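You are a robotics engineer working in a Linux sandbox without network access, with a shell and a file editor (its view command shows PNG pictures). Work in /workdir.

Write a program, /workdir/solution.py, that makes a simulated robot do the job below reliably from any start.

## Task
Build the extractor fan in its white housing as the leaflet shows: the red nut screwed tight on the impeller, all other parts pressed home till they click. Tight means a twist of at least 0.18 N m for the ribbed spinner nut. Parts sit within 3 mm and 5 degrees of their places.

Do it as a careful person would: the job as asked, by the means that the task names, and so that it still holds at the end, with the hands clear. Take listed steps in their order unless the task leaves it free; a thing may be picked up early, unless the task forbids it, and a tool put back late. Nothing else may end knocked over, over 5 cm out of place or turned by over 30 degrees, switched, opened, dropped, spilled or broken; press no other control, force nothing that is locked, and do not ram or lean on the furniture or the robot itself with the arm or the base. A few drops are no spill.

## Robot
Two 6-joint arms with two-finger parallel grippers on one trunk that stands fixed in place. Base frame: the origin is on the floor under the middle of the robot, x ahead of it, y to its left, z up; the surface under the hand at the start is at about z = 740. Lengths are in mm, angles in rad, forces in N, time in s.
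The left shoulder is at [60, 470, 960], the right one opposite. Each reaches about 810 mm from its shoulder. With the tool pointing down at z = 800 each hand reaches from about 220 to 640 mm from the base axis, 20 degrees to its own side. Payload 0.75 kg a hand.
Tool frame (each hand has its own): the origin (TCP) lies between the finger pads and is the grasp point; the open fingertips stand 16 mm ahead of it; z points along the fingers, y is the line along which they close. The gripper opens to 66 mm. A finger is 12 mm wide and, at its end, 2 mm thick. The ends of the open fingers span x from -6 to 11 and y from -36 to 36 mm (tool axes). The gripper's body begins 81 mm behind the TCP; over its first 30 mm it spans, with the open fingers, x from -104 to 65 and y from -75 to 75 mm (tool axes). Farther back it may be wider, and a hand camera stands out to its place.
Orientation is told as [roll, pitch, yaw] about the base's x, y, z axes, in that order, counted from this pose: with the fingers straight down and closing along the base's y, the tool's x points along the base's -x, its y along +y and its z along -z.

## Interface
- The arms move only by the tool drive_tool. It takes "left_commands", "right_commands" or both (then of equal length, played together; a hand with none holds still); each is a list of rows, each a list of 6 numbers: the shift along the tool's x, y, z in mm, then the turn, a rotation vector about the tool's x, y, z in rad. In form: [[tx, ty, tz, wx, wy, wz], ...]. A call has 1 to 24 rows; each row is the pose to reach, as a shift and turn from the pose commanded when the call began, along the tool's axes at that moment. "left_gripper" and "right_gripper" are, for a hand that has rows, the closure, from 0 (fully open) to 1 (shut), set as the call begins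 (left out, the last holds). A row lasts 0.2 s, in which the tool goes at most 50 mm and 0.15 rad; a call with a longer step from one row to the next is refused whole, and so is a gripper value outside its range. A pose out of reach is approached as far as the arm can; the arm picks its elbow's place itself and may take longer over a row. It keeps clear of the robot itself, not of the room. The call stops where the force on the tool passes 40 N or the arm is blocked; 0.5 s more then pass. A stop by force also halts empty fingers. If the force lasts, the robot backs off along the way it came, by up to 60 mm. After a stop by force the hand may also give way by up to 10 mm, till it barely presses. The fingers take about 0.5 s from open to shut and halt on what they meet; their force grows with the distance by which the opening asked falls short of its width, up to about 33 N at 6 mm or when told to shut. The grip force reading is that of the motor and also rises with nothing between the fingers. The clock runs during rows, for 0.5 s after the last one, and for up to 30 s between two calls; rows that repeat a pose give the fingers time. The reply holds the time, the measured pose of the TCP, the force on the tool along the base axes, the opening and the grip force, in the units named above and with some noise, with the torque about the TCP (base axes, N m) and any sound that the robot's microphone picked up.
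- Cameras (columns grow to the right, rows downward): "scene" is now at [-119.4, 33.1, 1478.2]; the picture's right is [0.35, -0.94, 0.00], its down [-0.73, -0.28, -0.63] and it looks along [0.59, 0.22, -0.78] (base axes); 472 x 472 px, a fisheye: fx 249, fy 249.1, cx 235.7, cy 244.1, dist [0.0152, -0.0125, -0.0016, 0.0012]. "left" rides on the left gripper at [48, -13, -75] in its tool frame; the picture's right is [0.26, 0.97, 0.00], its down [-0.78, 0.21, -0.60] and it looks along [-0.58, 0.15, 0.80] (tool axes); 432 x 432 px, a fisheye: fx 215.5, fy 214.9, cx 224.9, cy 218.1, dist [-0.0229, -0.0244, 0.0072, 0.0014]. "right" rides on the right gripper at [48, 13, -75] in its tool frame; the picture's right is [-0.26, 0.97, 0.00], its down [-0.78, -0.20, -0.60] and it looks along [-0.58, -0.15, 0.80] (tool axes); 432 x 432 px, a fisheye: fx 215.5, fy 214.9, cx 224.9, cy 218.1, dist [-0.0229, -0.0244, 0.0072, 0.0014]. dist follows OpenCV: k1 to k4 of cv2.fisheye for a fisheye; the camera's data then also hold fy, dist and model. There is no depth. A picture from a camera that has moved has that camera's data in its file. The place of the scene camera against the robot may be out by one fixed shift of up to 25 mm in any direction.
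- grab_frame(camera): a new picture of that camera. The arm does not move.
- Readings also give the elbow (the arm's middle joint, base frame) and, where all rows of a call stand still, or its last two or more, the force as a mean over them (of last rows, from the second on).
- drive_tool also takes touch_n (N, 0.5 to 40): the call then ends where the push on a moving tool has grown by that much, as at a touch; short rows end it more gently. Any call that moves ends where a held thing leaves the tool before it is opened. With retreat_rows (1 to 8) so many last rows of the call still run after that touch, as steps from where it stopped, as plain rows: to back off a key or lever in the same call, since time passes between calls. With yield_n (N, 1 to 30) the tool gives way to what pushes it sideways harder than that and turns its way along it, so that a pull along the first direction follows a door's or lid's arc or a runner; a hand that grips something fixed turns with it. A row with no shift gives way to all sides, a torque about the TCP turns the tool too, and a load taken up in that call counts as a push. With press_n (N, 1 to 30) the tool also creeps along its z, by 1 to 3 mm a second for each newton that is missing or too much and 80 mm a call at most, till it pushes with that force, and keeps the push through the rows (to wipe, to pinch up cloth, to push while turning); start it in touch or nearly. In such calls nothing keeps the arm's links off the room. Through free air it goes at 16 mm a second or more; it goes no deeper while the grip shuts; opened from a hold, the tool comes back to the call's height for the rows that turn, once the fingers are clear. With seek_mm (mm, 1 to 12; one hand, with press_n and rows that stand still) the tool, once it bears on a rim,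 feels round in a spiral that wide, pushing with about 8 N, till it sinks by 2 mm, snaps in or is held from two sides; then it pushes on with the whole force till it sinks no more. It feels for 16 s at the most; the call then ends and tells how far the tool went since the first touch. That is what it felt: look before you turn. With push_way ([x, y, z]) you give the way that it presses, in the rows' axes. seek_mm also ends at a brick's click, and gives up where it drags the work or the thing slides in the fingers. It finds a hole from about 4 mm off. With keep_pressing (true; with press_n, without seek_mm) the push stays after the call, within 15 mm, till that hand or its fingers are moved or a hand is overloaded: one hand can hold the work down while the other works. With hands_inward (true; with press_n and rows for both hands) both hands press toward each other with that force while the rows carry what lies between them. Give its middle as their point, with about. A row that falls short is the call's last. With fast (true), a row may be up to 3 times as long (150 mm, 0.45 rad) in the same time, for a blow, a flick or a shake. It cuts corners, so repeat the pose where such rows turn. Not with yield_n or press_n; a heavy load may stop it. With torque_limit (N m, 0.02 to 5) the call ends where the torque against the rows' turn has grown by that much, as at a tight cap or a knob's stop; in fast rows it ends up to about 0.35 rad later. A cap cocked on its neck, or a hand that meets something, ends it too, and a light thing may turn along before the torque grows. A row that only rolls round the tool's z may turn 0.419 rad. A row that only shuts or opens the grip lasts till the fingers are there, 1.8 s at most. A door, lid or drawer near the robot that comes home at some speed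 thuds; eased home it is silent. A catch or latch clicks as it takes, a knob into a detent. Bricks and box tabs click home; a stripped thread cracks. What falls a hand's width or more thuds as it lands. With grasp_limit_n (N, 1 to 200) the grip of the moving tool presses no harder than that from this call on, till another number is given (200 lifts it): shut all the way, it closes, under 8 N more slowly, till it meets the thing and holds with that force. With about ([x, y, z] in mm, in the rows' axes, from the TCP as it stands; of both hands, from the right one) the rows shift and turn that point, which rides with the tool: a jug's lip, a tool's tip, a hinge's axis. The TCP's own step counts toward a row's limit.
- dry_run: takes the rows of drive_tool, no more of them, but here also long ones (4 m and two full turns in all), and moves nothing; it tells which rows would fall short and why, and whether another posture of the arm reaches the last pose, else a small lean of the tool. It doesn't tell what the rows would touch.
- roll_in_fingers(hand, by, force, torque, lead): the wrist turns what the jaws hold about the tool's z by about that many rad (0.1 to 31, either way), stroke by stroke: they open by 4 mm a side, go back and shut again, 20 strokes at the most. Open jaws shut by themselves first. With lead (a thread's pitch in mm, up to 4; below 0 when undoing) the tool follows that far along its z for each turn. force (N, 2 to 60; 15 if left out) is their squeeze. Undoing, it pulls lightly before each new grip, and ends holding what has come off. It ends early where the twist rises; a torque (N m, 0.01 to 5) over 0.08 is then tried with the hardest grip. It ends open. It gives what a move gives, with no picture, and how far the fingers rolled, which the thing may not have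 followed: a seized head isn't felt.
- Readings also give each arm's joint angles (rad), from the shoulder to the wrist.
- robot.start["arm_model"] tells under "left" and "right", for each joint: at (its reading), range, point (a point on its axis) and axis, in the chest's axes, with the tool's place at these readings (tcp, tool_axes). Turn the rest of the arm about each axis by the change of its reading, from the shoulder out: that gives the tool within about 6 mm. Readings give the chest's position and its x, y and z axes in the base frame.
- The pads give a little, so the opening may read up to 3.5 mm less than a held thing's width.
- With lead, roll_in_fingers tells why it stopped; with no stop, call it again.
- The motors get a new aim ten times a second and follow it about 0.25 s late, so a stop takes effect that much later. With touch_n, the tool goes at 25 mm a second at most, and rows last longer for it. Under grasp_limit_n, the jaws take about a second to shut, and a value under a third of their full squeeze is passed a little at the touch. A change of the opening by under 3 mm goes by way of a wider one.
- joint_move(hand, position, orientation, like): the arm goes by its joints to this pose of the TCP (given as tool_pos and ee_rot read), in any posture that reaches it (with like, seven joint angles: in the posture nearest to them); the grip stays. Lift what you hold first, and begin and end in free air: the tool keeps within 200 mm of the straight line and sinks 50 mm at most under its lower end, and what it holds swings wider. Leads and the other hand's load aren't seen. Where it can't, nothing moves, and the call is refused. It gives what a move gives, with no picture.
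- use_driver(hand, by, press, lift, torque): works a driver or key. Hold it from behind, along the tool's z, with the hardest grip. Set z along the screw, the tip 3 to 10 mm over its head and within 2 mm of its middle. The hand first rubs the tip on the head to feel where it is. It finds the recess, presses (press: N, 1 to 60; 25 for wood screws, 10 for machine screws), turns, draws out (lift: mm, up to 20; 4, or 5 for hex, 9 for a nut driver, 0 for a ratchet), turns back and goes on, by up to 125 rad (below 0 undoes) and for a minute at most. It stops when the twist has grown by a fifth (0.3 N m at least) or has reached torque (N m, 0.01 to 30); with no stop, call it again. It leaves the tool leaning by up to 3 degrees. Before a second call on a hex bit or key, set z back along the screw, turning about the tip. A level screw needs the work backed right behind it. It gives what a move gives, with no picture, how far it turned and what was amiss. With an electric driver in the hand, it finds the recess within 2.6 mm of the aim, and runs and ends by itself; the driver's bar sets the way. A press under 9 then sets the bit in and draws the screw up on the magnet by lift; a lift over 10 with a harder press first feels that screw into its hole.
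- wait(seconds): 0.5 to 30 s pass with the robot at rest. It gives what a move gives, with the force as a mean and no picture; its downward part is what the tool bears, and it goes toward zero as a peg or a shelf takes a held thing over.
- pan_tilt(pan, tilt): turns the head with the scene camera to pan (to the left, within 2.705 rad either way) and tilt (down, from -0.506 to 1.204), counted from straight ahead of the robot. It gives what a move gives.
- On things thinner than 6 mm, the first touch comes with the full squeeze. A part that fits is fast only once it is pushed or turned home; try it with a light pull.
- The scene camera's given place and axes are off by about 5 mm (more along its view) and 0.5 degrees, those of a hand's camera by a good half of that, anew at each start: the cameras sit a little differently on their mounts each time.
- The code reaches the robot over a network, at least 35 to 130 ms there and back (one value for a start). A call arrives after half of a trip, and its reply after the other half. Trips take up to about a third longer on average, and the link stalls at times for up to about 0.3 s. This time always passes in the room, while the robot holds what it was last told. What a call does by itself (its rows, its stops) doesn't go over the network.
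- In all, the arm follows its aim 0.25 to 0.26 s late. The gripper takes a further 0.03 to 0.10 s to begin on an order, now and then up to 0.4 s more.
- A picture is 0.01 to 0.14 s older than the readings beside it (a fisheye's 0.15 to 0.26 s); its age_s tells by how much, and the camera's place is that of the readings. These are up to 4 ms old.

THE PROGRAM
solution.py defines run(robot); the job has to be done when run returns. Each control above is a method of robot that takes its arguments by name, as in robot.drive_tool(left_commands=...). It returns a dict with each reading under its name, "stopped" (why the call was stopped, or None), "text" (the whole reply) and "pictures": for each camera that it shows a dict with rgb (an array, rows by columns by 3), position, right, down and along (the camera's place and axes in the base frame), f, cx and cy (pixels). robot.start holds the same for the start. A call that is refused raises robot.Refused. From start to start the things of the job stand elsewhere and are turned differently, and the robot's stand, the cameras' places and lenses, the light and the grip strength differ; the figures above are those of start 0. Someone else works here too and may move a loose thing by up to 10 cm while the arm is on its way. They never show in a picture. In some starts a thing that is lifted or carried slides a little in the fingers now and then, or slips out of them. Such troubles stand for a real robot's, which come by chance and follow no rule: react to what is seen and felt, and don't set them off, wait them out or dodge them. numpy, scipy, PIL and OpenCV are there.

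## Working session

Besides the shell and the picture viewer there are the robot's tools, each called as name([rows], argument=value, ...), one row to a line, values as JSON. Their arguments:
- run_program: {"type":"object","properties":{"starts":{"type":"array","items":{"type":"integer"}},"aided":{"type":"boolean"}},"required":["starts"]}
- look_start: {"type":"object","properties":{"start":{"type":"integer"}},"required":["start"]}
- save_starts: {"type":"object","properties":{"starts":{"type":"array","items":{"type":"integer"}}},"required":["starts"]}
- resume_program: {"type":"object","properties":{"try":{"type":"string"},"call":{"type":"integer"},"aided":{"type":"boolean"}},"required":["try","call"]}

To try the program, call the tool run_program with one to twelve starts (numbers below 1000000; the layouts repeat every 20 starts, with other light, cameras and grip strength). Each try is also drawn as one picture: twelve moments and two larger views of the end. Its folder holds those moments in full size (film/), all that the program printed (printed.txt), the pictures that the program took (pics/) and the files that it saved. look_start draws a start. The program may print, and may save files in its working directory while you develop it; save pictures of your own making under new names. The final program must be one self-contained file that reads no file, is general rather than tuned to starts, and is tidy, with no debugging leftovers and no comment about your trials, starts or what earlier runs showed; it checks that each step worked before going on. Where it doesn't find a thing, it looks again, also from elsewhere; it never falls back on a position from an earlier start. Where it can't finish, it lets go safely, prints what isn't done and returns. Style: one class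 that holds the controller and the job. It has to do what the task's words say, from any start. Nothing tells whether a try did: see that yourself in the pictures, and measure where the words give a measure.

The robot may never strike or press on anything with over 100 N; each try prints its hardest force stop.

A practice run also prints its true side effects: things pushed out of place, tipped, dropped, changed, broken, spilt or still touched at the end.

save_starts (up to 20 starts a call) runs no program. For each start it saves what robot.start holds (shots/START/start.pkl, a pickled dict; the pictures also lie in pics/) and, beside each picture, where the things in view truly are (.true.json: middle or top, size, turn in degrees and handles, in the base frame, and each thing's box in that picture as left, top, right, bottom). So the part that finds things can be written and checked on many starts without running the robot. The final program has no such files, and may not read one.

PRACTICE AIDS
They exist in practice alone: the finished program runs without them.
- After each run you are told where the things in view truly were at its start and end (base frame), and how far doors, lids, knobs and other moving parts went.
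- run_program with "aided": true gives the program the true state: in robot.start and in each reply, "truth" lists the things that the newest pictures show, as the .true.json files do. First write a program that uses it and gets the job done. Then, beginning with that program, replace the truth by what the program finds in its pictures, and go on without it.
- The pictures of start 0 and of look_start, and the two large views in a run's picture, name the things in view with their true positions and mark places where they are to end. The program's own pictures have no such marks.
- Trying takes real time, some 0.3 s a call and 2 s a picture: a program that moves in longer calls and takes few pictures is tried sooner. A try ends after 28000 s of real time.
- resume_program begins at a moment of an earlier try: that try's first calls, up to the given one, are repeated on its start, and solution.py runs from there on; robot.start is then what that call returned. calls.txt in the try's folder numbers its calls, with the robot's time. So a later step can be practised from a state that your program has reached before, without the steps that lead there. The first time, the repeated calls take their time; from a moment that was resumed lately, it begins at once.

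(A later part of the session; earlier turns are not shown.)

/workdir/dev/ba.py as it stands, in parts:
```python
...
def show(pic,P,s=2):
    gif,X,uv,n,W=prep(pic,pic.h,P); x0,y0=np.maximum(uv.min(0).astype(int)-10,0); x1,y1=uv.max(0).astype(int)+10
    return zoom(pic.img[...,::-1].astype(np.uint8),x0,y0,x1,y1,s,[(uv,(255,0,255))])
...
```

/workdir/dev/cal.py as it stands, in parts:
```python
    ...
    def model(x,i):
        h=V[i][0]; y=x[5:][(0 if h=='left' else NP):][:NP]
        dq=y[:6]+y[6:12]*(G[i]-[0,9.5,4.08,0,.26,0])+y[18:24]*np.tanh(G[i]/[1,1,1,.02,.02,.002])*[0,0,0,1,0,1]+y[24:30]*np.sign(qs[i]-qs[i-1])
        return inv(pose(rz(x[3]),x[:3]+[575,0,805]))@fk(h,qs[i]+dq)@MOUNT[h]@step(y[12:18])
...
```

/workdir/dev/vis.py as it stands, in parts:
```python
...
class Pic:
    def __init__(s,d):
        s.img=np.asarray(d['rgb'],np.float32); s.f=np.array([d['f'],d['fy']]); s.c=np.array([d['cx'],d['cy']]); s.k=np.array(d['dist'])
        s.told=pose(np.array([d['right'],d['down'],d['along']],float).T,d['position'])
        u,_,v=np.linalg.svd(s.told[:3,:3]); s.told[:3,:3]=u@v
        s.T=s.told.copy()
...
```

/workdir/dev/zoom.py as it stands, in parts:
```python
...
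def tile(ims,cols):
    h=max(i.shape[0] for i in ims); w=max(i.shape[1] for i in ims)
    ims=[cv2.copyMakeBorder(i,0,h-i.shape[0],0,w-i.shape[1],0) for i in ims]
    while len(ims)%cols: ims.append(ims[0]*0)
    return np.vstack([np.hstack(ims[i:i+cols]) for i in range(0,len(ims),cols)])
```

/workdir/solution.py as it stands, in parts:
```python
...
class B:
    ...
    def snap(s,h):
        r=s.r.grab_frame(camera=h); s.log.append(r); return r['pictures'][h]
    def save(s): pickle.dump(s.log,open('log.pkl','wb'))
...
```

View /workdir/v/a.png

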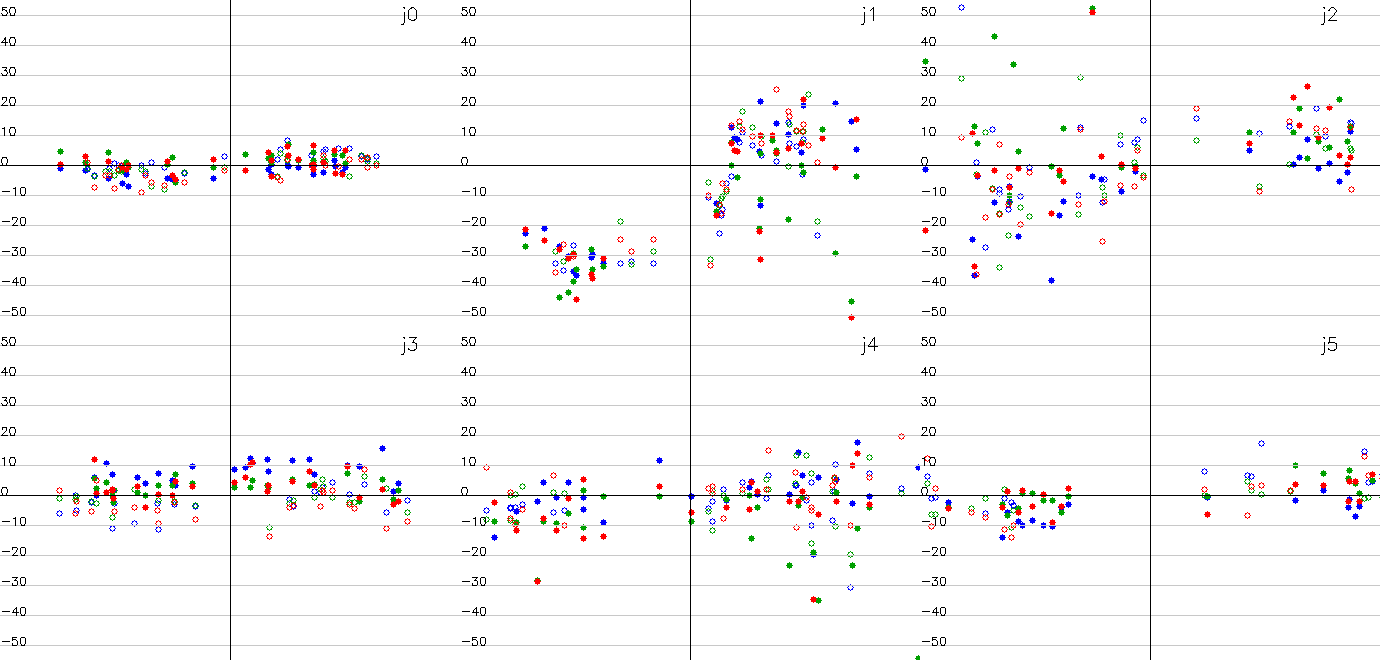

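```bash
cd /workdir; mkdir -p src; cat > src/a_geometry.py <<'E'
"""Builds the extractor fan: motor, impeller, nut, three modules, cover, five slats.

Lengths are in mm, angles in rad unless a name says degrees; poses are 4 x 4 matrices in the base frame.
"""
from types import SimpleNamespace as Record

import cv2
import numpy as np
from scipy.spatial.transform import Rotation

# ---------------------------------------------------------------- geometry


def rotation(vector):
    return cv2.Rodrigues(np.asarray(vector, float))[0]


def rot_x(angle):
    c, s = np.cos(angle), np.sin(angle)
    return np.array([[1, 0, 0], [0, c, -s], [0, s, c]])


def rot_y(angle):
    c, s = np.cos(angle), np.sin(angle)
    return np.array([[c, 0, s], [0, 1, 0], [-s, 0, c]])


def rot_z(angle):
    c, s = np.cos(angle), np.sin(angle)
    return np.array([[c, -s, 0], [s, c, 0], [0, 0, 1]])


def pose(axes=None, place=(0, 0, 0)):
    T = np.eye(4)
    if axes is not None:
        T[:3, :3] = axes
    T[:3, 3] = place
    return T


def shift(x=0., y=0., z=0.):
    return pose(None, (x, y, z))


def inverse(T):
    return pose(T[:3, :3].T, -T[:3, :3].T @ T[:3, 3])


def apply(T, points):
    return np.asarray(points, float) @ T[:3, :3].T + T[:3, 3]


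def from_twist(twist):
    return pose(rotation(twist[3:]), twist[:3])


def to_twist(T):
    return np.r_[T[:3, 3], Rotation.from_matrix(T[:3, :3]).as_rotvec()]


def turned(T, axes, point):
    """Pose T after the rotation `axes` (base frame) about `point`."""
    return pose(axes, point - axes @ point) @ T


def between(A, B, part):
    turn = to_twist(inverse(A) @ B)[3:]
    return pose(A[:3, :3] @ rotation(turn * part), A[:3, 3] + (B[:3, 3] - A[:3, 3]) * part)


def yaw_of(T):
    return np.arctan2(T[1, 0] - T[0, 1], T[0, 0] + T[1, 1])


def tilt_of(T):
    return np.arccos(np.clip(T[2, 2], -1, 1))


def wrap(angle, period=2 * np.pi):
    return (angle + period / 2) % period - period / 2


def norm(vectors):
    return np.linalg.norm(vectors, axis=-1)


def unit(vectors):
    return vectors / np.maximum(norm(vectors), 1e-12)[..., None]


# ---------------------------------------------------------------- the arms

HANDS = ('left', 'right')
OTHER = {'left': 'right', 'right': 'left'}
SIDE = {'left': 1, 'right': -1}
SHOULDER = {'left': np.array([60., 470, 960]), 'right': np.array([60., -470, 960])}
UPPER_ARM, FOREARM, HAND = np.array([59.55, 0, 300]), 300., 199.74
LOWEST = np.array([-3., -1.8, .25, -3., -1.8, -3.])
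HIGHEST = np.array([3., 1.2217, 3.05, 3., 2.19, 3.])
STIFFNESS = np.array([43., 265, 227, 78, 37, 10.4])                  # N m per rad
SAG = np.radians([0, .03, 0, -.2, .1, 0])                            # unread yield per N m of weight
DOWN = np.diag([-1., 1, -1])
FLANGE = rot_y(np.pi / 2)
MOUNT = {'left': pose(rotation([-.5442, -.4187, 1.2644]), [48.2, -12.8, -74.4]),
         'right': pose(rotation([-.4484, -.5826, 1.7598]), [48.2, 12.6, -75.9])}
OPENING = 66.


def leaning(heading, lean, sway=0.):
    """Tool axes (degrees): fingers lean toward `heading`, close across it, and sway about it."""
    heading, lean, sway = np.radians([heading, lean, sway])
    return rot_z(heading) @ rot_x(sway) @ rot_y(-lean) @ DOWN


def chain(hand, q):
    """Tool pose, joint axes and points on them, for waist, shoulder, elbow and three wrist angles."""
    waist = rot_z(q[0])
    upper = waist @ rot_y(q[1])
    fore = upper @ rot_y(q[2] - np.pi / 2)
    rolled = fore @ rot_x(q[3])
    bent = rolled @ rot_y(q[4])
    elbow = SHOULDER[hand] + upper @ UPPER_ARM
    wrist = elbow + FOREARM * fore[:, 0]
    axes = np.array([waist[:, 2], waist[:, 1], waist[:, 1], fore[:, 0], rolled[:, 1], bent[:, 0]])
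    points = np.array([SHOULDER[hand]] * 2 + [elbow] + [wrist] * 3)
    return pose(bent @ rot_x(q[5]) @ FLANGE, wrist + HAND * bent[:, 0]), axes, points


def forward(hand, q):
    return chain(hand, q)[0]


def jacobian(hand, q):
    T, axes, points = chain(hand, q)
    return np.vstack([np.cross(axes, T[:3, 3] - points).T, axes.T])


def solve(hand, T, near=None):
    """Joint angles for a tool pose, elbow up, the wrist as `near` has it; out of reach, the elbow is straight."""
    wrist = T[:3, 3] - HAND * T[:3, 2] - SHOULDER[hand]
    upper = norm(UPPER_ARM)
    span = np.clip(norm(wrist), 20, upper + FOREARM - 1e-6)
    rise = np.arctan2(wrist[2], np.hypot(wrist[0], wrist[1]))
    at_shoulder = np.arccos((upper ** 2 + span ** 2 - FOREARM ** 2) / (2 * upper * span))
    at_wrist = np.arccos((FOREARM ** 2 + span ** 2 - upper ** 2) / (2 * FOREARM * span))
    waist = np.arctan2(wrist[1], wrist[0])
    shoulder = np.arctan2(UPPER_ARM[2], UPPER_ARM[0]) - rise - at_shoulder
    M = (rot_z(waist) @ rot_y(at_wrist - rise)).T @ T[:3, :3] @ FLANGE.T
    q = np.array([waist, shoulder, np.pi / 2 - rise + at_wrist - shoulder,
                  np.arctan2(M[1, 0], -M[2, 0]), np.arccos(np.clip(M[0, 0], -1, 1)), np.arctan2(M[0, 1], M[0, 2])])
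    if near is None:
        return q
    options = [near + wrap(option - near) for option in (q, q * [1, 1, 1, 1, -1, 1] + [0, 0, 0, np.pi, 0, np.pi])]
    return min(options, key=lambda option: norm(option - near))


def weight_torque(hand, q):
    """What the arm's own weight puts on each joint, in N m."""
    T, axes, points = chain(hand, q)
    masses = ((1., points[1] + .65 * (points[2] - points[1]), 2), (.9, points[2] + .55 * (points[3] - points[2]), 3),
              (.85, apply(T, [-15, 0, -110]), 6))
    torque = np.zeros(6)
    for mass, centre, joints in masses:
        torque[:joints] += (np.cross(centre - points, [0, 0, -9.81e-3 * mass]) * axes).sum(1)[:joints]
    return torque


E
cat > src/b_vision.py <<'E'
# ---------------------------------------------------------------- pictures and outlines


def make_picture(data):
    axes = np.array([data['right'], data['down'], data['along']], float).T
    left, _, right = np.linalg.svd(axes)
    told = pose(left @ right, data['position'])
    return Record(rgb=np.asarray(data['rgb'], np.float32), focal=np.array([data['f'], data.get('fy', data['f'])]),
                  centre=np.array([data['cx'], data['cy']]), dist=np.array(data['dist']), told=told, pose=told,
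                  blockers=[])


def to_pixels(picture, seen):
    """Fisheye projection of points given in the camera's frame."""
    off_axis = np.maximum(np.hypot(seen[..., 0], seen[..., 1]), 1e-9)
    angle = np.arctan2(off_axis, seen[..., 2])
    radius = angle * np.polyval(np.r_[picture.dist[::-1], 1], angle ** 2)
    return picture.centre + picture.focal * (radius / off_axis)[..., None] * seen[..., :2]


def project(picture, points):
    return to_pixels(picture, apply(inverse(picture.pose), points))


def rays(picture, pixels):
    flat = (np.asarray(pixels, float) - picture.centre) / picture.focal
    radius = angle = norm(flat)
    for _ in range(8):
        angle = radius / np.polyval(np.r_[picture.dist[::-1], 1], angle ** 2)
    seen = np.concatenate([unit(flat) * np.sin(angle)[..., None], np.cos(angle)[..., None]], -1)
    return seen @ picture.pose[:3, :3].T


def on_level(picture, pixels, height):
    way, eye = rays(picture, pixels), picture.pose[:3, 3]
    return eye + way * ((height - eye[2]) / np.minimum(way[..., 2], -1e-3))[..., None]


def sample(image, pixels):
    pixels = pixels.astype(np.float32)
    return cv2.remap(image, pixels[..., 0], pixels[..., 1], cv2.INTER_LINEAR)


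def in_frame(picture, pixels, border=4):
    size = np.array(picture.rgb.shape[1::-1])
    inside = (pixels > border).all(-1) & (pixels < size - 1 - border).all(-1)
    return inside & (norm((pixels - picture.centre) / picture.focal) < 1. - border / picture.focal[0])


def circle(radius, centre=(0, 0), corners=32):
    angles = np.arange(corners) * 2 * np.pi / corners
    return radius * np.c_[np.cos(angles), np.sin(angles)] + centre


def rectangle(half_x, half_y, centre=(0, 0)):
    return np.array([[1., -1], [1, 1], [-1, 1], [-1, -1]]) * [half_x, half_y] + centre


def solid(*levels):
    """A convex body from stacked (height, polygon) levels, with its faces and edges."""
    corner = np.array([np.c_[polygon, np.full(len(polygon), height)] for height, polygon in levels], float)
    following = np.roll(corner, -1, 1)
    sides = unit(np.cross(following[1:] - corner[:-1], corner[1:] - following[:-1]))
    up = np.tile([0., 0, 1], (1, corner.shape[1], 1))
    normal = np.concatenate([-up, sides, up])
    offset = (normal * np.concatenate([corner[:1], corner[:-1], corner[-1:]])).sum(2)
    face = np.arange(offset.size).reshape(offset.shape)
    return Record(normal=normal.reshape(-1, 3), offset=offset.ravel(), corners=corner.reshape(-1, 3),
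                  start=np.concatenate([corner, corner[:-1]]).reshape(-1, 3),
                  end=np.concatenate([following, corner[1:]]).reshape(-1, 3),
                  face_a=np.r_[face[:-1].ravel(), face[1:-1].ravel()],
                  face_b=np.r_[face[1:].ravel(), np.roll(face[1:-1], 1, 1).ravel()])


def prism(polygon, bottom, top):
    return solid((bottom, polygon), (top, polygon))


def turned_body(*profile):
    return solid(*[(height, circle(radius)) for height, radius in profile])


def silhouette(body, eye):
    """Starts, ends and outward directions of the edges that bound a convex body as seen from `eye`."""
    facing = body.normal @ eye > body.offset
    rim = facing[body.face_a] != facing[body.face_b]
    return body.start[rim], body.end[rim], body.normal[body.face_a[rim]] + body.normal[body.face_b[rim]]


def loop(polygon, height):
    """A level polygon as edges, in the form of `silhouette`."""
    start = np.c_[polygon, np.full(len(polygon), height)]
    end = np.roll(start, -1, 0)
    return start, end, np.cross(end - start, [0, 0, 1])


def hidden(body, eye, points, margin=0.):
    """Which points a convex body, grown by `margin`, hides from `eye`."""
    a = body.normal @ eye - body.offset - margin
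    b = points @ body.normal.T - body.offset - margin
    crossing = a / np.where(a == b, 1e-9, a - b)
    enter = np.where((a > 0) & (b <= 0), crossing, 0).max(1)
    leave = np.where((a <= 0) & (b > 0), crossing, 1).min(1)
    return (enter < leave) & ~((a > 0) & (b > 0)).any(1)


def unblocked(picture, points, blockers=()):
    free = np.ones(len(points), bool)
    for body, T, margin in list(picture.blockers) + list(blockers):
        back = inverse(T)
        free &= ~hidden(body, apply(back, picture.pose[:3, 3]), apply(back, points), margin)
    return free


def edge_points(picture, model, T, blockers=(), spacing=3.):
    """Points along the edges of a model at pose T that the picture should show.

    A model's `edges(eye)` lists (starts, ends, outward directions, colour); the colour is a weighting of red, green
    and blue that falls across the edge going outward. Its `bodies` hide edges behind them.
    """
    eye = apply(inverse(T), picture.pose[:3, 3])
    found = []
    for start, end, outward, colour in model.edges(eye):
        length = norm(project(picture, apply(T, start)) - project(picture, apply(T, end)))
        run = np.r_[0, np.cumsum(np.minimum(length, 400))]
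        at = np.arange(spacing / 2, run[-1], spacing)
        i = np.searchsorted(run, at) - 1
        part = (at - run[i]) / (run[i + 1] - run[i])
        found.append((start[i] + (end - start)[i] * part[:, None], (end - start)[i], outward[i],
                      np.tile(colour, (len(i), 1))))
    points, along, outward, colour = (np.concatenate(column) for column in zip(*found))
    pixels = project(picture, apply(T, points))
    own = [(body, T, -.3) for body in model.bodies]
    keep = in_frame(picture, pixels) & unblocked(picture, apply(T, points), own + list(blockers))
    points, pixels = points[keep], pixels[keep]
    tangent = unit(project(picture, apply(T, points + .01 * unit(along[keep]))) - pixels)
    normal = tangent[:, ::-1] * [1, -1]
    away = project(picture, apply(T, points + .01 * unit(outward[keep]))) - pixels
    normal *= np.sign((normal * away).sum(1))[:, None]
    return Record(points=points, pixels=pixels, normal=normal, colour=colour[keep].astype(np.float32))


def match_edges(picture, edges, reach):
    """Looks across each edge point for the best step; adds where it lies and how much it counts."""
    steps = np.arange(-reach - 1, reach + 1.01, .5)
    line = edges.pixels[:, None] + steps[None, :, None] * edges.normal[:, None]
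    aside = (edges.normal[:, ::-1] * [1, -1])[:, None]
    profile = sum(sample(picture.rgb, line + k * aside) for k in (-1, 0, 1)) / 3
    profile = (profile * edges.colour[:, None]).sum(2)
    fall, steps = profile[:, :-2] - profile[:, 2:], steps[1:-1]
    best = np.argmax((fall * np.exp(-.5 * (steps / reach) ** 2))[:, 1:-1], 1) + 1
    before, peak, after = (fall[np.arange(len(fall)), best + k] for k in (-1, 0, 1))
    offset = steps[best] + .5 * np.clip(.5 * (before - after) / np.minimum(before - 2 * peak + after, -1e-6), -1, 1)
    edges.found = edges.pixels + offset[:, None] * edges.normal
    edges.weight = np.clip(peak / 20, 0, 1) * (peak > 4) * (peak >= np.maximum(before, after))
    return edges


def edge_error(picture, edges, T):
    return ((edges.found - project(picture, apply(T, edges.points))) * edges.normal).sum(1)


def fit(pictures, model, T, spread, reaches=(6, 4, 2.5, 2), blockers=(), prior=None):
    """Refines a model's pose on its edges in one or more pictures.

    `spread` is how far the pose may stray from `prior` along and about the model's own axes. Returns the pose, the
    information that the pictures hold on it, and the share and number of edge points that agree.
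    """
    prior = T if prior is None else prior
    hold = np.diag(1 / np.maximum(spread, 1e-6) ** 2)
    nudges = [from_twist(twist) for twist in np.eye(6) * 1e-4]
    result = Record(pose=T, information=np.zeros((6, 6)), share=0., count=0)
    for reach in reaches:
        views = [(picture, edge_points(picture, model, T, blockers)) for picture in pictures]
        views = [(picture, match_edges(picture, edges, reach)) for picture, edges in views if len(edges.points)]
        if not views:
            return result
        weight = np.concatenate([edges.weight for _, edges in views])
        for _ in range(3):
            error, *nudged = (np.concatenate([edge_error(picture, edges, T @ nudge) for picture, edges in views])
                              for nudge in [np.eye(4)] + nudges)
            slope = (error - np.array(nudged)).T / 1e-4
            trust = weight / (1 + (error / (reach / 4)) ** 2)
            information = slope.T @ (slope * trust[:, None])
            pull = slope.T @ (trust * error) - hold @ to_twist(inverse(prior) @ T)
            T = T @ from_twist(np.linalg.solve(information + hold, pull))
    agree = (abs(error) < 1.2) & (weight > 0)
    return Record(pose=T, information=information, share=agree.mean(), count=agree.sum())


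def slide_into_place(picture, model, T, reach, turns=(0,), scales=(1,), blockers=()):
    """Where the model's outline best fits the picture when slid, turned and scaled: its edge points and pixels."""
    edges = edge_points(picture, model, T, blockers, spacing=4)
    if len(edges.points) < 10:
        return edges, None
    blur = cv2.GaussianBlur(picture.rgb, (0, 0), 2.)
    across, down = cv2.Sobel(blur, -1, 1, 0) / 8, cv2.Sobel(blur, -1, 0, 1) / 8
    steps = np.arange(-reach, reach + 1, 2)
    slides = np.stack(np.meshgrid(steps, steps), -1).reshape(-1, 2)
    middle, best, best_score = edges.pixels.mean(0), None, -np.inf
    for turn in turns:
        for scale in scales:
            pixels = (edges.pixels - middle) @ rot_z(turn)[:2, :2].T * scale + middle
            tried = pixels[:, None] + slides
            rise = sum((sample(slope, tried) * edges.colour[:, None]).sum(2) * edges.normal[:, k:k + 1]
                       for k, slope in enumerate((across, down)))
            score = np.clip(-rise, -4, 10).sum(0)
            if score.max() > best_score:
                best, best_score = pixels + slides[score.argmax()], score.max()
    return edges, best


def pose_from_pixels(picture, points, pixels, T, spread):
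    """The pose near T that puts model points on these pixels."""
    prior, hold = T, np.diag(1 / np.maximum(spread, 1e-6) ** 2)
    for _ in range(5):
        now = project(picture, apply(T, points))
        slope = np.stack([(project(picture, apply(T @ from_twist(twist), points)) - now).ravel() / 1e-4
                          for twist in np.eye(6) * 1e-4], 1)
        pull = slope.T @ (pixels - now).ravel() - hold @ to_twist(inverse(prior) @ T)
        T = T @ from_twist(np.linalg.solve(slope.T @ slope + hold, pull))
    return T


E
cat > src/c_models.py <<'E'
# ---------------------------------------------------------------- the things

TABLE = 740.
PLATE = 65.                                                          # top of the housing above the table
BRIGHT, DARK = np.full(3, 1 / 3), np.full(3, -1 / 3)
WHITE_ON_BLUE, DARK_ON_WHITE = np.array([1, 0, -.3]), np.array([0, 0, -1.])


def finger_bodies(width):
    shape = ((-90, -26, 24, 0, 28), (-45, -30, 30, 0, 27), (16.5, -3, 10, 0, 2.5))
    return [solid(*[(z, rectangle((x1 - x0) / 2, (y1 - y0) / 2, ((x0 + x1) / 2, side * (width + y0 + y1) / 2)))
                    for z, x0, x1, y0, y1 in shape]) for side in (1, -1)]


def housing_model():
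    sockets = [prism(circle(12.2, (0, 72.2)), 0, 6.7), prism(rectangle(23.45, 11.4, (0, -72.2)), 0, 6.7),
               prism(rectangle(12.3, 17.35, (-72.1, 0)), 0, 6.9)]
    plate = prism(rectangle(93.1, 93.1), -2.8, 0)

    def edges(eye):
        return ([(*silhouette(socket, eye), DARK_ON_WHITE) for socket in sockets]
                + [(*silhouette(plate, eye), WHITE_ON_BLUE), (*loop(circle(50.4, corners=72), 0), DARK)])
    return Record(edges=edges, bodies=sockets)


HOUSING = housing_model()


E
cat > src/d_control.py <<'E'
class FanBuilder:
    """Calibrates and drives the two soft arms, finds the parts and puts the fan together."""

    def __init__(self, robot):
        self.robot = robot
        self.heard = ''
        self.arms = {hand: Record(offset=np.zeros(6), mount=MOUNT[hand], told_mount=None, q=None, aim=None,
                                  lag=np.array([[-4, -34, -8, -3, -10, -4], [4, 8, 16, 3, 3, 4]]) * 1e-3,
                                  way=np.zeros(6), fix=np.eye(4), load=None) for hand in HANDS}
        self.housing = shift(575, 0, TABLE + PLATE)
        self.sightings = []
        self.take_reading(robot.start)
        for arm in self.arms.values():
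            arm.aim = arm.q.copy()

    # ------------------------------------------------------------ readings and true poses

    def take_reading(self, reply):
        self.reply = reply
        for hand, arm in self.arms.items():
            axes = Rotation.from_euler('xyz', reply[hand + '_ee_rot']).as_matrix() @ DOWN
            coarse = np.delete(reply[hand + '_joint angles'], 2) * [-SIDE[hand], 1, 1, -1, 1, -1]
            arm.q = solve(hand, pose(axes, reply[hand + '_tool_pos']), coarse)
            arm.width = reply[hand + '_grip_width']
            arm.squeeze = reply[hand + '_finger_force']

    def true_angles(self, hand, q, offset=None):
        return q + (self.arms[hand].offset if offset is None else offset) + SAG * weight_torque(hand, q)

    def tool(self, hand):
        """Where the tool truly is."""
        return forward(hand, self.true_angles(hand, self.arms[hand].q))

    def motor_angles(self, hand, T, near=None):
        """The readings at which the tool truly has pose T."""
        true = solve(hand, T, near)
        return true - self.arms[hand].offset - SAG * weight_torque(hand, true)

    def reachable(self, hand, T, spare=.03):
        q = self.motor_angles(hand, T)
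        return bool((q > LOWEST + spare).all() and (q < HIGHEST - spare).all() and q[4] > .25 and abs(q[3]) < 2.4)

    # ------------------------------------------------------------ moving

    def send(self, hand, aims, width=None, **options):
        """Plays a list of joint aims, one a row, splitting steps that are too long. Tells whether all were played."""
        arm = self.arms[hand]
        path, last = [], arm.aim
        for aim in aims:
            aim = np.clip(aim, LOWEST, HIGHEST)
            gap = to_twist(inverse(forward(hand, last)) @ forward(hand, aim))
            rows = int(max(norm(gap[:3]) / 44, norm(gap[3:]) / .13, abs(aim - last).max() / .2)) + 1
            path += [last + (aim - last) * (k + 1) / rows for k in range(rows)]
            last = aim
        if width is not None:
            options[hand + '_gripper'] = float(np.clip(1 - width / OPENING, 0, 1))
        for first in range(0, len(path), 24):
            back, part = inverse(forward(hand, arm.aim)), path[first:first + 24]
            options[hand + '_commands'] = [to_twist(back @ forward(hand, aim)).tolist() for aim in part]
            self.take_reading(self.robot.drive_tool(**options))
            self.heard += self.reply['text']
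            if self.reply['stopped']:
                arm.aim = arm.q.copy()
                return False
            arm.aim = part[-1]
        return True

    def follow(self, hand, path, width=None, rest=1):
        """Takes the joints along a path, leading each by the lag that its friction causes in that direction."""
        arm = self.arms[hand]
        start = last = arm.q
        lead, way, aims = arm.aim - arm.q, np.zeros(6), []
        for q in path:
            moving = abs(q - last) > 2e-4
            way = np.where(moving, np.sign(q - last), way)
            lead = np.where(moving, np.where(way > 0, arm.lag[1], arm.lag[0]), lead)
            aims.append(q + lead)
            last = np.where(moving, q, last)
        done = self.send(hand, aims + aims[-1:] * rest, width)
        if done:
            for joint in np.flatnonzero(way):
                lag = arm.lag[int(way[joint] > 0)]
                lag[joint] += .8 * np.clip(arm.aim[joint] - arm.q[joint] - lag[joint], -.012, .012)
        return done

    def move(self, hand, goal, speed=25., width=None):
        """Straight to a true pose, at `speed` mm a row."""
        start, q = self.tool(hand), self.arms[hand].q
        gap = to_twist(inverse(start) @ goal)
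        rows = int(max(norm(gap[:3]) / speed, norm(gap[3:]) / (speed * .004))) + 1
        path = []
        for k in range(rows):
            q = self.motor_angles(hand, between(start, goal, (k + 1) / rows), q)
            path.append(q)
        return self.follow(hand, path, width)

    def settle(self, hand, goal, within=.4, point=(0, 0, 0), tries=8):
        """Creeps till `point` (tool frame) is where the goal has it; joints that are near enough stay put."""
        arm = self.arms[hand]
        for _ in range(tries):
            now = self.tool(hand)
            miss = np.r_[apply(goal, point) - apply(now, point), to_twist(goal @ inverse(now))[3:] * 70]
            self.note('settle', hand, miss, arm.lag * 1e3)
            if norm(miss[:2]) < within and abs(miss[2]) < 1.5 * within and norm(miss[3:]) < 1.5 * within:
                return True
            slope = jacobian(hand, arm.q)
            slope[:3] += np.cross(slope[3:].T, now[:3, :3] @ point).T
            slope[3:] *= 70
            free = np.ones(6, bool)
            for _ in range(2):
                change = np.zeros(6)
                change[free] = np.linalg.solve(slope[:, free].T @ slope[:, free] + 300 * np.eye(free.sum()),
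                                               slope[:, free].T @ miss)
                free &= abs(change) * norm(slope.T) > .4 * within
            if not self.follow(hand, [arm.q + change * free]):
                return False
        return False

    def travel(self, hand, goal, width=None, speed=35.):
        """By the joints to a true pose, never lower than the straight way there."""
        start, end = self.arms[hand].q, self.motor_angles(hand, goal)
        low, high = self.tool(hand)[2, 3], goal[2, 3]
        gap = to_twist(inverse(self.tool(hand)) @ goal)
        rows = int(max(norm(gap[:3]) / speed, max(norm(gap[3:]), abs(end - start).max()) / (speed * .0035))) + 1
        path = []
        for part in (np.arange(rows) + 1) / rows:
            q = start + (end - start) * part
            T = forward(hand, self.true_angles(hand, q))
            sunk = low + (high - low) * part - T[2, 3]
            path.append(self.motor_angles(hand, shift(z=sunk) @ T, q) if sunk > 0 else q)
        return self.follow(hand, path, width)

    def set_jaws(self, hand, width, rows=3, **options):
        return self.send(hand, [self.arms[hand].aim] * rows, width, **options)

    # ------------------------------------------------------------ seeing and calibrating

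    def look(self, hand):
        """A picture from a hand, with the camera's true pose and the fingers as things that hide others."""
        arm = self.arms[hand]
        picture = make_picture(self.robot.grab_frame(camera=hand)['pictures'][hand])
        picture.hand, picture.q, picture.width = hand, arm.q.copy(), arm.width
        self.place_camera(picture)
        self.note('picture', picture)
        return picture

    def place_camera(self, picture):
        picture.tool = forward(picture.hand, self.true_angles(picture.hand, picture.q))
        picture.pose = picture.tool @ self.arms[picture.hand].mount
        picture.blockers = [(body, picture.tool, 2.5) for body in finger_bodies(picture.width)]

    def viewpoint(self, hand, target, distance, axes):
        """The tool pose with these axes whose camera looks at `target` from that far."""
        camera = pose(axes) @ self.arms[hand].mount
        return pose(axes, target - distance * camera[:3, 2] - camera[:3, 3])

    def sight_housing(self, picture, rough):
        """Fits the housing in a picture and keeps the camera's pose against it for the calibration."""
        T, loose = self.housing, np.array([30, 30, 30, .2, .2, .2])
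        if rough:
            edges, pixels = slide_into_place(picture, HOUSING, T, 44, (-.1, -.05, 0, .05, .1), (.92, 1, 1.08))
            if pixels is None:
                return False
            T = pose_from_pixels(picture, edges.points, pixels, T, np.array([3, 3, 3, .006, .006, .006]))
        found = fit([picture], HOUSING, T, loose, (10, 7, 5, 3, 2, 2) if rough else (6, 4, 2.5, 2))
        self.note('housing', picture.hand, found.share, found.count)
        if found.share < .55 or found.count < 80:
            return False
        noise = np.linalg.inv(found.information + np.diag(loose ** -2)) + np.diag([.2] * 3 + [.001] * 3) ** 2
        self.sightings.append(Record(hand=picture.hand, q=picture.q, seen=inverse(picture.pose) @ found.pose,
                                     whiten=np.linalg.cholesky(np.linalg.inv(noise)).T))
        return True

    def calibrate(self):
        """Fits joint offsets, camera mounts and the housing's pose to all sightings."""
        spread = np.r_[30, 30, 4, .05, np.tile([.03, .01, .02, .08, .08, .08, 2.5, 2.5, 2.5, .006, .006, .006], 2)]
        sagged = [self.true_angles(s.hand, s.q, 0.) for s in self.sightings]

        def unpack(x):
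            housing = pose(rot_z(x[3]), x[:3] + [575, 0, TABLE + PLATE])
            return housing, {hand: (x[at:at + 6], MOUNT[hand] @ from_twist(x[at + 6:at + 12]))
                             for hand, at in zip(HANDS, (4, 16))}

        def errors(x):
            housing, arms = unpack(x)
            return np.array([s.whiten @ to_twist(inverse(forward(s.hand, q + arms[s.hand][0]) @ arms[s.hand][1] @ s.seen)
                                                 @ housing) for s, q in zip(self.sightings, sagged)])

        x, trust = np.zeros(len(spread)), np.ones(len(self.sightings))
        for turn in range(6):
            error = errors(x)
            slope = np.stack([(errors(x + nudge) - error) * 1e3 for nudge in np.diag(spread) * 1e-3], -1)
            if turn > 1:
                trust = 1 / np.sqrt(1 + norm(error) ** 2 / 8)
            slope = (slope * trust[:, None, None]).reshape(-1, len(x))
            pull = slope.T @ (error * trust[:, None]).ravel() + x / spread
            x = x - spread * np.linalg.solve(slope.T @ slope + np.eye(len(x)), pull)
        self.housing, arms = unpack(x)
        for hand, arm in self.arms.items():
            arm.offset, arm.mount = arms[hand]
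        self.note('calibrated', x[:4], np.degrees(x[4:10]), x[10:13], np.degrees(x[16:22]), x[22:25], norm(error))

    def rest_pose(self, hand):
        return pose(leaning(-20 * SIDE[hand], 10), [400, 330 * SIDE[hand], 980])

    def learn_arms(self):
        """Looks at the housing from many sides with each hand, and calibrates on that."""
        views = ((40, 20, 0, 300), (5, 15, 10, 260), (40, 25, 0, 190), (75, 20, -10, 230), (40, 5, -25, 220),
                 (10, 30, 0, 170), (45, 35, 20, 210), (70, 10, 15, 190), (35, 10, 0, 170))
        for hand in HANDS:
            self.travel(hand, self.rest_pose(hand), OPENING)
        for hand in HANDS:
            side = SIDE[hand]
            for number, (heading, lean, sway, distance) in enumerate(views):
                goal = self.viewpoint(hand, self.housing[:3, 3], distance, leaning(-side * heading, lean, side * sway))
                goal[2, 3] = max(goal[2, 3], TABLE + PLATE + 70)
                while not self.reachable(hand, goal):
                    goal[:2, 3] += 5 * unit(SHOULDER[hand] - goal[:3, 3])[:2]
                self.travel(hand, goal)
                if self.sight_housing(self.look(hand), rough=number < 5):
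                    self.calibrate()
            self.travel(hand, self.rest_pose(hand))

E
cat > dev/hooks.py <<'E'

import pickle as _pickle, traceback as _tb, time as _time
np.set_printoptions(precision=2,suppress=True,linewidth=220,legacy='1.25')
_LOG=open('log.txt','w'); _PICS=[]
def _fmt(a):
    if isinstance(a,np.ndarray) and a.shape==(4,4): return 'T'+str(np.round(np.r_[a[:3,3],np.degrees(to_twist(a)[3:])],1))
    if isinstance(a,(float,np.floating)): return '%.2f'%a
    return str(a).replace('\n','')
def _note(self,*a):
    if a[0]=='picture':
        p=a[1]; p.index=len(_PICS); _PICS.append(p); a=('picture',p.index,p.hand)
    _LOG.write('%.1f c%d '%(self.reply['time'],getattr(self.robot,'n',0))+' '.join(_fmt(x) for x in a)+'\n'); _LOG.flush()
FanBuilder.note=_note
class _Count:
    def __init__(s,r): s._r=r; s.n=0; s.start=r.start; s.Refused=r.Refused; s.replies=[]
    def __getattr__(s,k):
        f=getattr(s._r,k)
        def g(**kw):
            r=f(**kw); s.n+=1
            s.replies.append((k,kw,{a:b for a,b in r.items() if a!='pictures'}))
            extra=[l for l in r['text'].split('\n') if not any(l.startswith(w) for w in ('left','right','time','chest','head','taken','stops so'))]
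            if extra: _LOG.write('   c%d !! %s\n'%(s.n,' | '.join(extra)))
            return r
        return g
def _dump(b):
    pics=[{k:(v.astype(np.uint8) if k=='rgb' else v) for k,v in vars(p).items() if not k.startswith('_')} for p in _PICS]
    _pickle.dump(dict(pics=pics,replies=b.robot.replies,state={k:v for k,v in vars(b).items() if k not in('robot','reply','heard')}),open('dump.pkl','wb'))
def run(robot):
    b=FanBuilder(_Count(robot))
    try: experiment(b)
    except Exception: _LOG.write(_tb.format_exc()); print(_tb.format_exc()[-600:])
    _LOG.flush(); _dump(b)
E
cat > dev/e4.py <<'E'
def experiment(b):
    b.learn_arms()
    rng=np.random.default_rng(0); h='left'
    for c,R in (([575,0,870],leaning(-42,38)),([500,200,850],leaning(-30,20))):
        T=pose(R,c); b.travel(h,T); b.note('NEW'); b.settle(h,T)
        for i in range(6):
            T=pose(R,c+rng.uniform(-3,3,3)); b.note('NEW'); b.settle(h,T)
    H=b.housing[:3,3]
    for hand,tgt,views in (('left',H+[0,0,-40],[(-40,15,170),(-20,0,170)]),('left',[433,157,780],[(-40,0,130),(-40,35,110),(0,25,110),(-80,20,110)]),('left',[629,205,755],[(-25,10,120),(-25,30,110),(10,20,120)]),('left',[558,331,760],[(5,0,150),(-85,15,130),(-85,35,130)]),
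       ('right',[512,-214,782],[(-25,0,170),(65,10,170),(20,10,170),(65,0,130)]),('right',[580,-434,748],[(0,10,110),(-30,30,100)]),('right',[575,-363,752],[(-10,10,130),(-60,20,120)]),('right',[700,-290,752],[(15,25,130),(0,35,130),(40,35,130)])):
        for hd,ln,d in views:
            g=b.viewpoint(hand,np.array(tgt,float),d,leaning(hd,ln))
            if tgt[2]==782 or tgt is not None and tgt[2]>760 and tgt[2]!=780: g[2,3]=max(g[2,3],815 if tgt[2]==782 else 840)
            while not b.reachable(hand,g) and g[0,3]>300: g[:2,3]+=5*unit(SHOULDER[hand]-g[:3,3])[:2]
            b.move(hand,shift(z=max(0,880-b.tool(hand)[2,3]))@b.tool(hand)); b.travel(hand,shift(z=max(0,880-g[2,3]))@g); b.move(hand,g); b.settle(hand,g,3,tries=1); b.look(hand)
        if tgt[1] in (331,-290): b.move(hand,shift(z=80)@b.tool(hand)); b.travel(hand,b.rest_pose(hand))
    for h in HANDS:
        T=pose(leaning(0,0),[300,SIDE[h]*200,900]); b.travel(h,T)
        for w in (66,50,35,20,8): b.set_jaws(h,w); b.look(h)
E
cat > mk.sh <<'E'
#!/bin/bash
cd /workdir; cat src/[a-y]_*.py dev/hooks.py dev/$1.py > solution.py && python3 -c "import ast;ast.parse(open('solution.py').read())"
E
chmod +x mk.sh; ./mk.sh e4
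```

```text
(no output)
```

run_program(starts=[0])

```text
start 0: the program ran to its end; ended at 296 s after 226 calls; force stops 1, the hardest at 40 N; side effects: none; picture: runs/006_start0/film.png
truly, at the start (base frame, mm): fan impeller middle [629.0, 205.0, 753.0], turned -88.0 degrees; fan motor middle [433.0, 157.0, 776.0], turned -91.0 degrees; ribbed spinner nut middle [580.0, -434.0, 748.0], turned -77.0 degrees; capacitor middle [575.0, -363.0, 752.0], turned -86.0 degrees; timer module middle [680.0, -317.0, 752.0], turned -70.0 degrees; switch module middle [716.0, -268.0, 752.0], turned -90.0 degrees; fan cover middle [512.0, -214.0, 761.0], turned -115.0 degrees; grille slat middle [502.0, 326.0, 760.0], turned -85.0 degrees; grille slat middle [530.0, 329.0, 760.0], turned -85.0 degrees; grille slat middle [558.0, 331.0, 760.0], turned -85.0 degrees; grille slat middle [586.0, 333.0, 760.0], turned -85.0 degrees; grille slat middle [614.0, 336.0, 760.0], turned -85.0 degrees
truly, at the end (base frame, mm): fan impeller middle [629.0, 205.0, 753.0], turned -88.0 degrees; fan motor middle [433.0, 157.0, 776.0], turned -91.0 degrees; ribbed spinner nut middle [580.0, -434.0, 748.0], turned -77.0 degrees; capacitor middle [575.0, -363.0, 752.0], turned -86.0 degrees; timer module middle [680.0, -317.0, 752.0], turned -70.0 degrees; switch module middle [716.0, -268.0, 752.0], turned -90.0 degrees; fan cover middle [512.0, -214.0, 761.0], turned -115.0 degrees; grille slat middle [481.0, 317.0, 760.0], turned -82.0 degrees; grille slat middle [510.0, 321.0, 760.0], turned -82.0 degrees; grille slat middle [538.0, 325.0, 760.0], turned -83.0 degrees; grille slat middle [566.0, 328.0, 760.0], turned -83.0 degrees; grille slat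 middle [594.0, 332.0, 760.0], turned -83.0 degrees; slat stand middle [538.0, 325.0, 748.0], turned -82.0 degrees; leaflet middle [835.0, 65.0, 873.0], turned -82.0 degrees
      ~~~~~~~~~~~^^^^^^^^^^^^^^^^^^^
  File "solution.py", line 498, in follow
    done = self.send(hand, aims + aims[-1:] * rest, width)
  File "solution.py", line 479, in send
    self.take_reading(self.robot.drive_tool(**options))
                      ~~~~~~~~~~~~~~~~~~~~~^^^^^^^^^^^
  File "solution.py", line 661, in g
    r=f(**kw); s.n+=1
           ~~~~~~~~~~~~^^
Refused: row 1 steps farther than a row can; nothing moved
```

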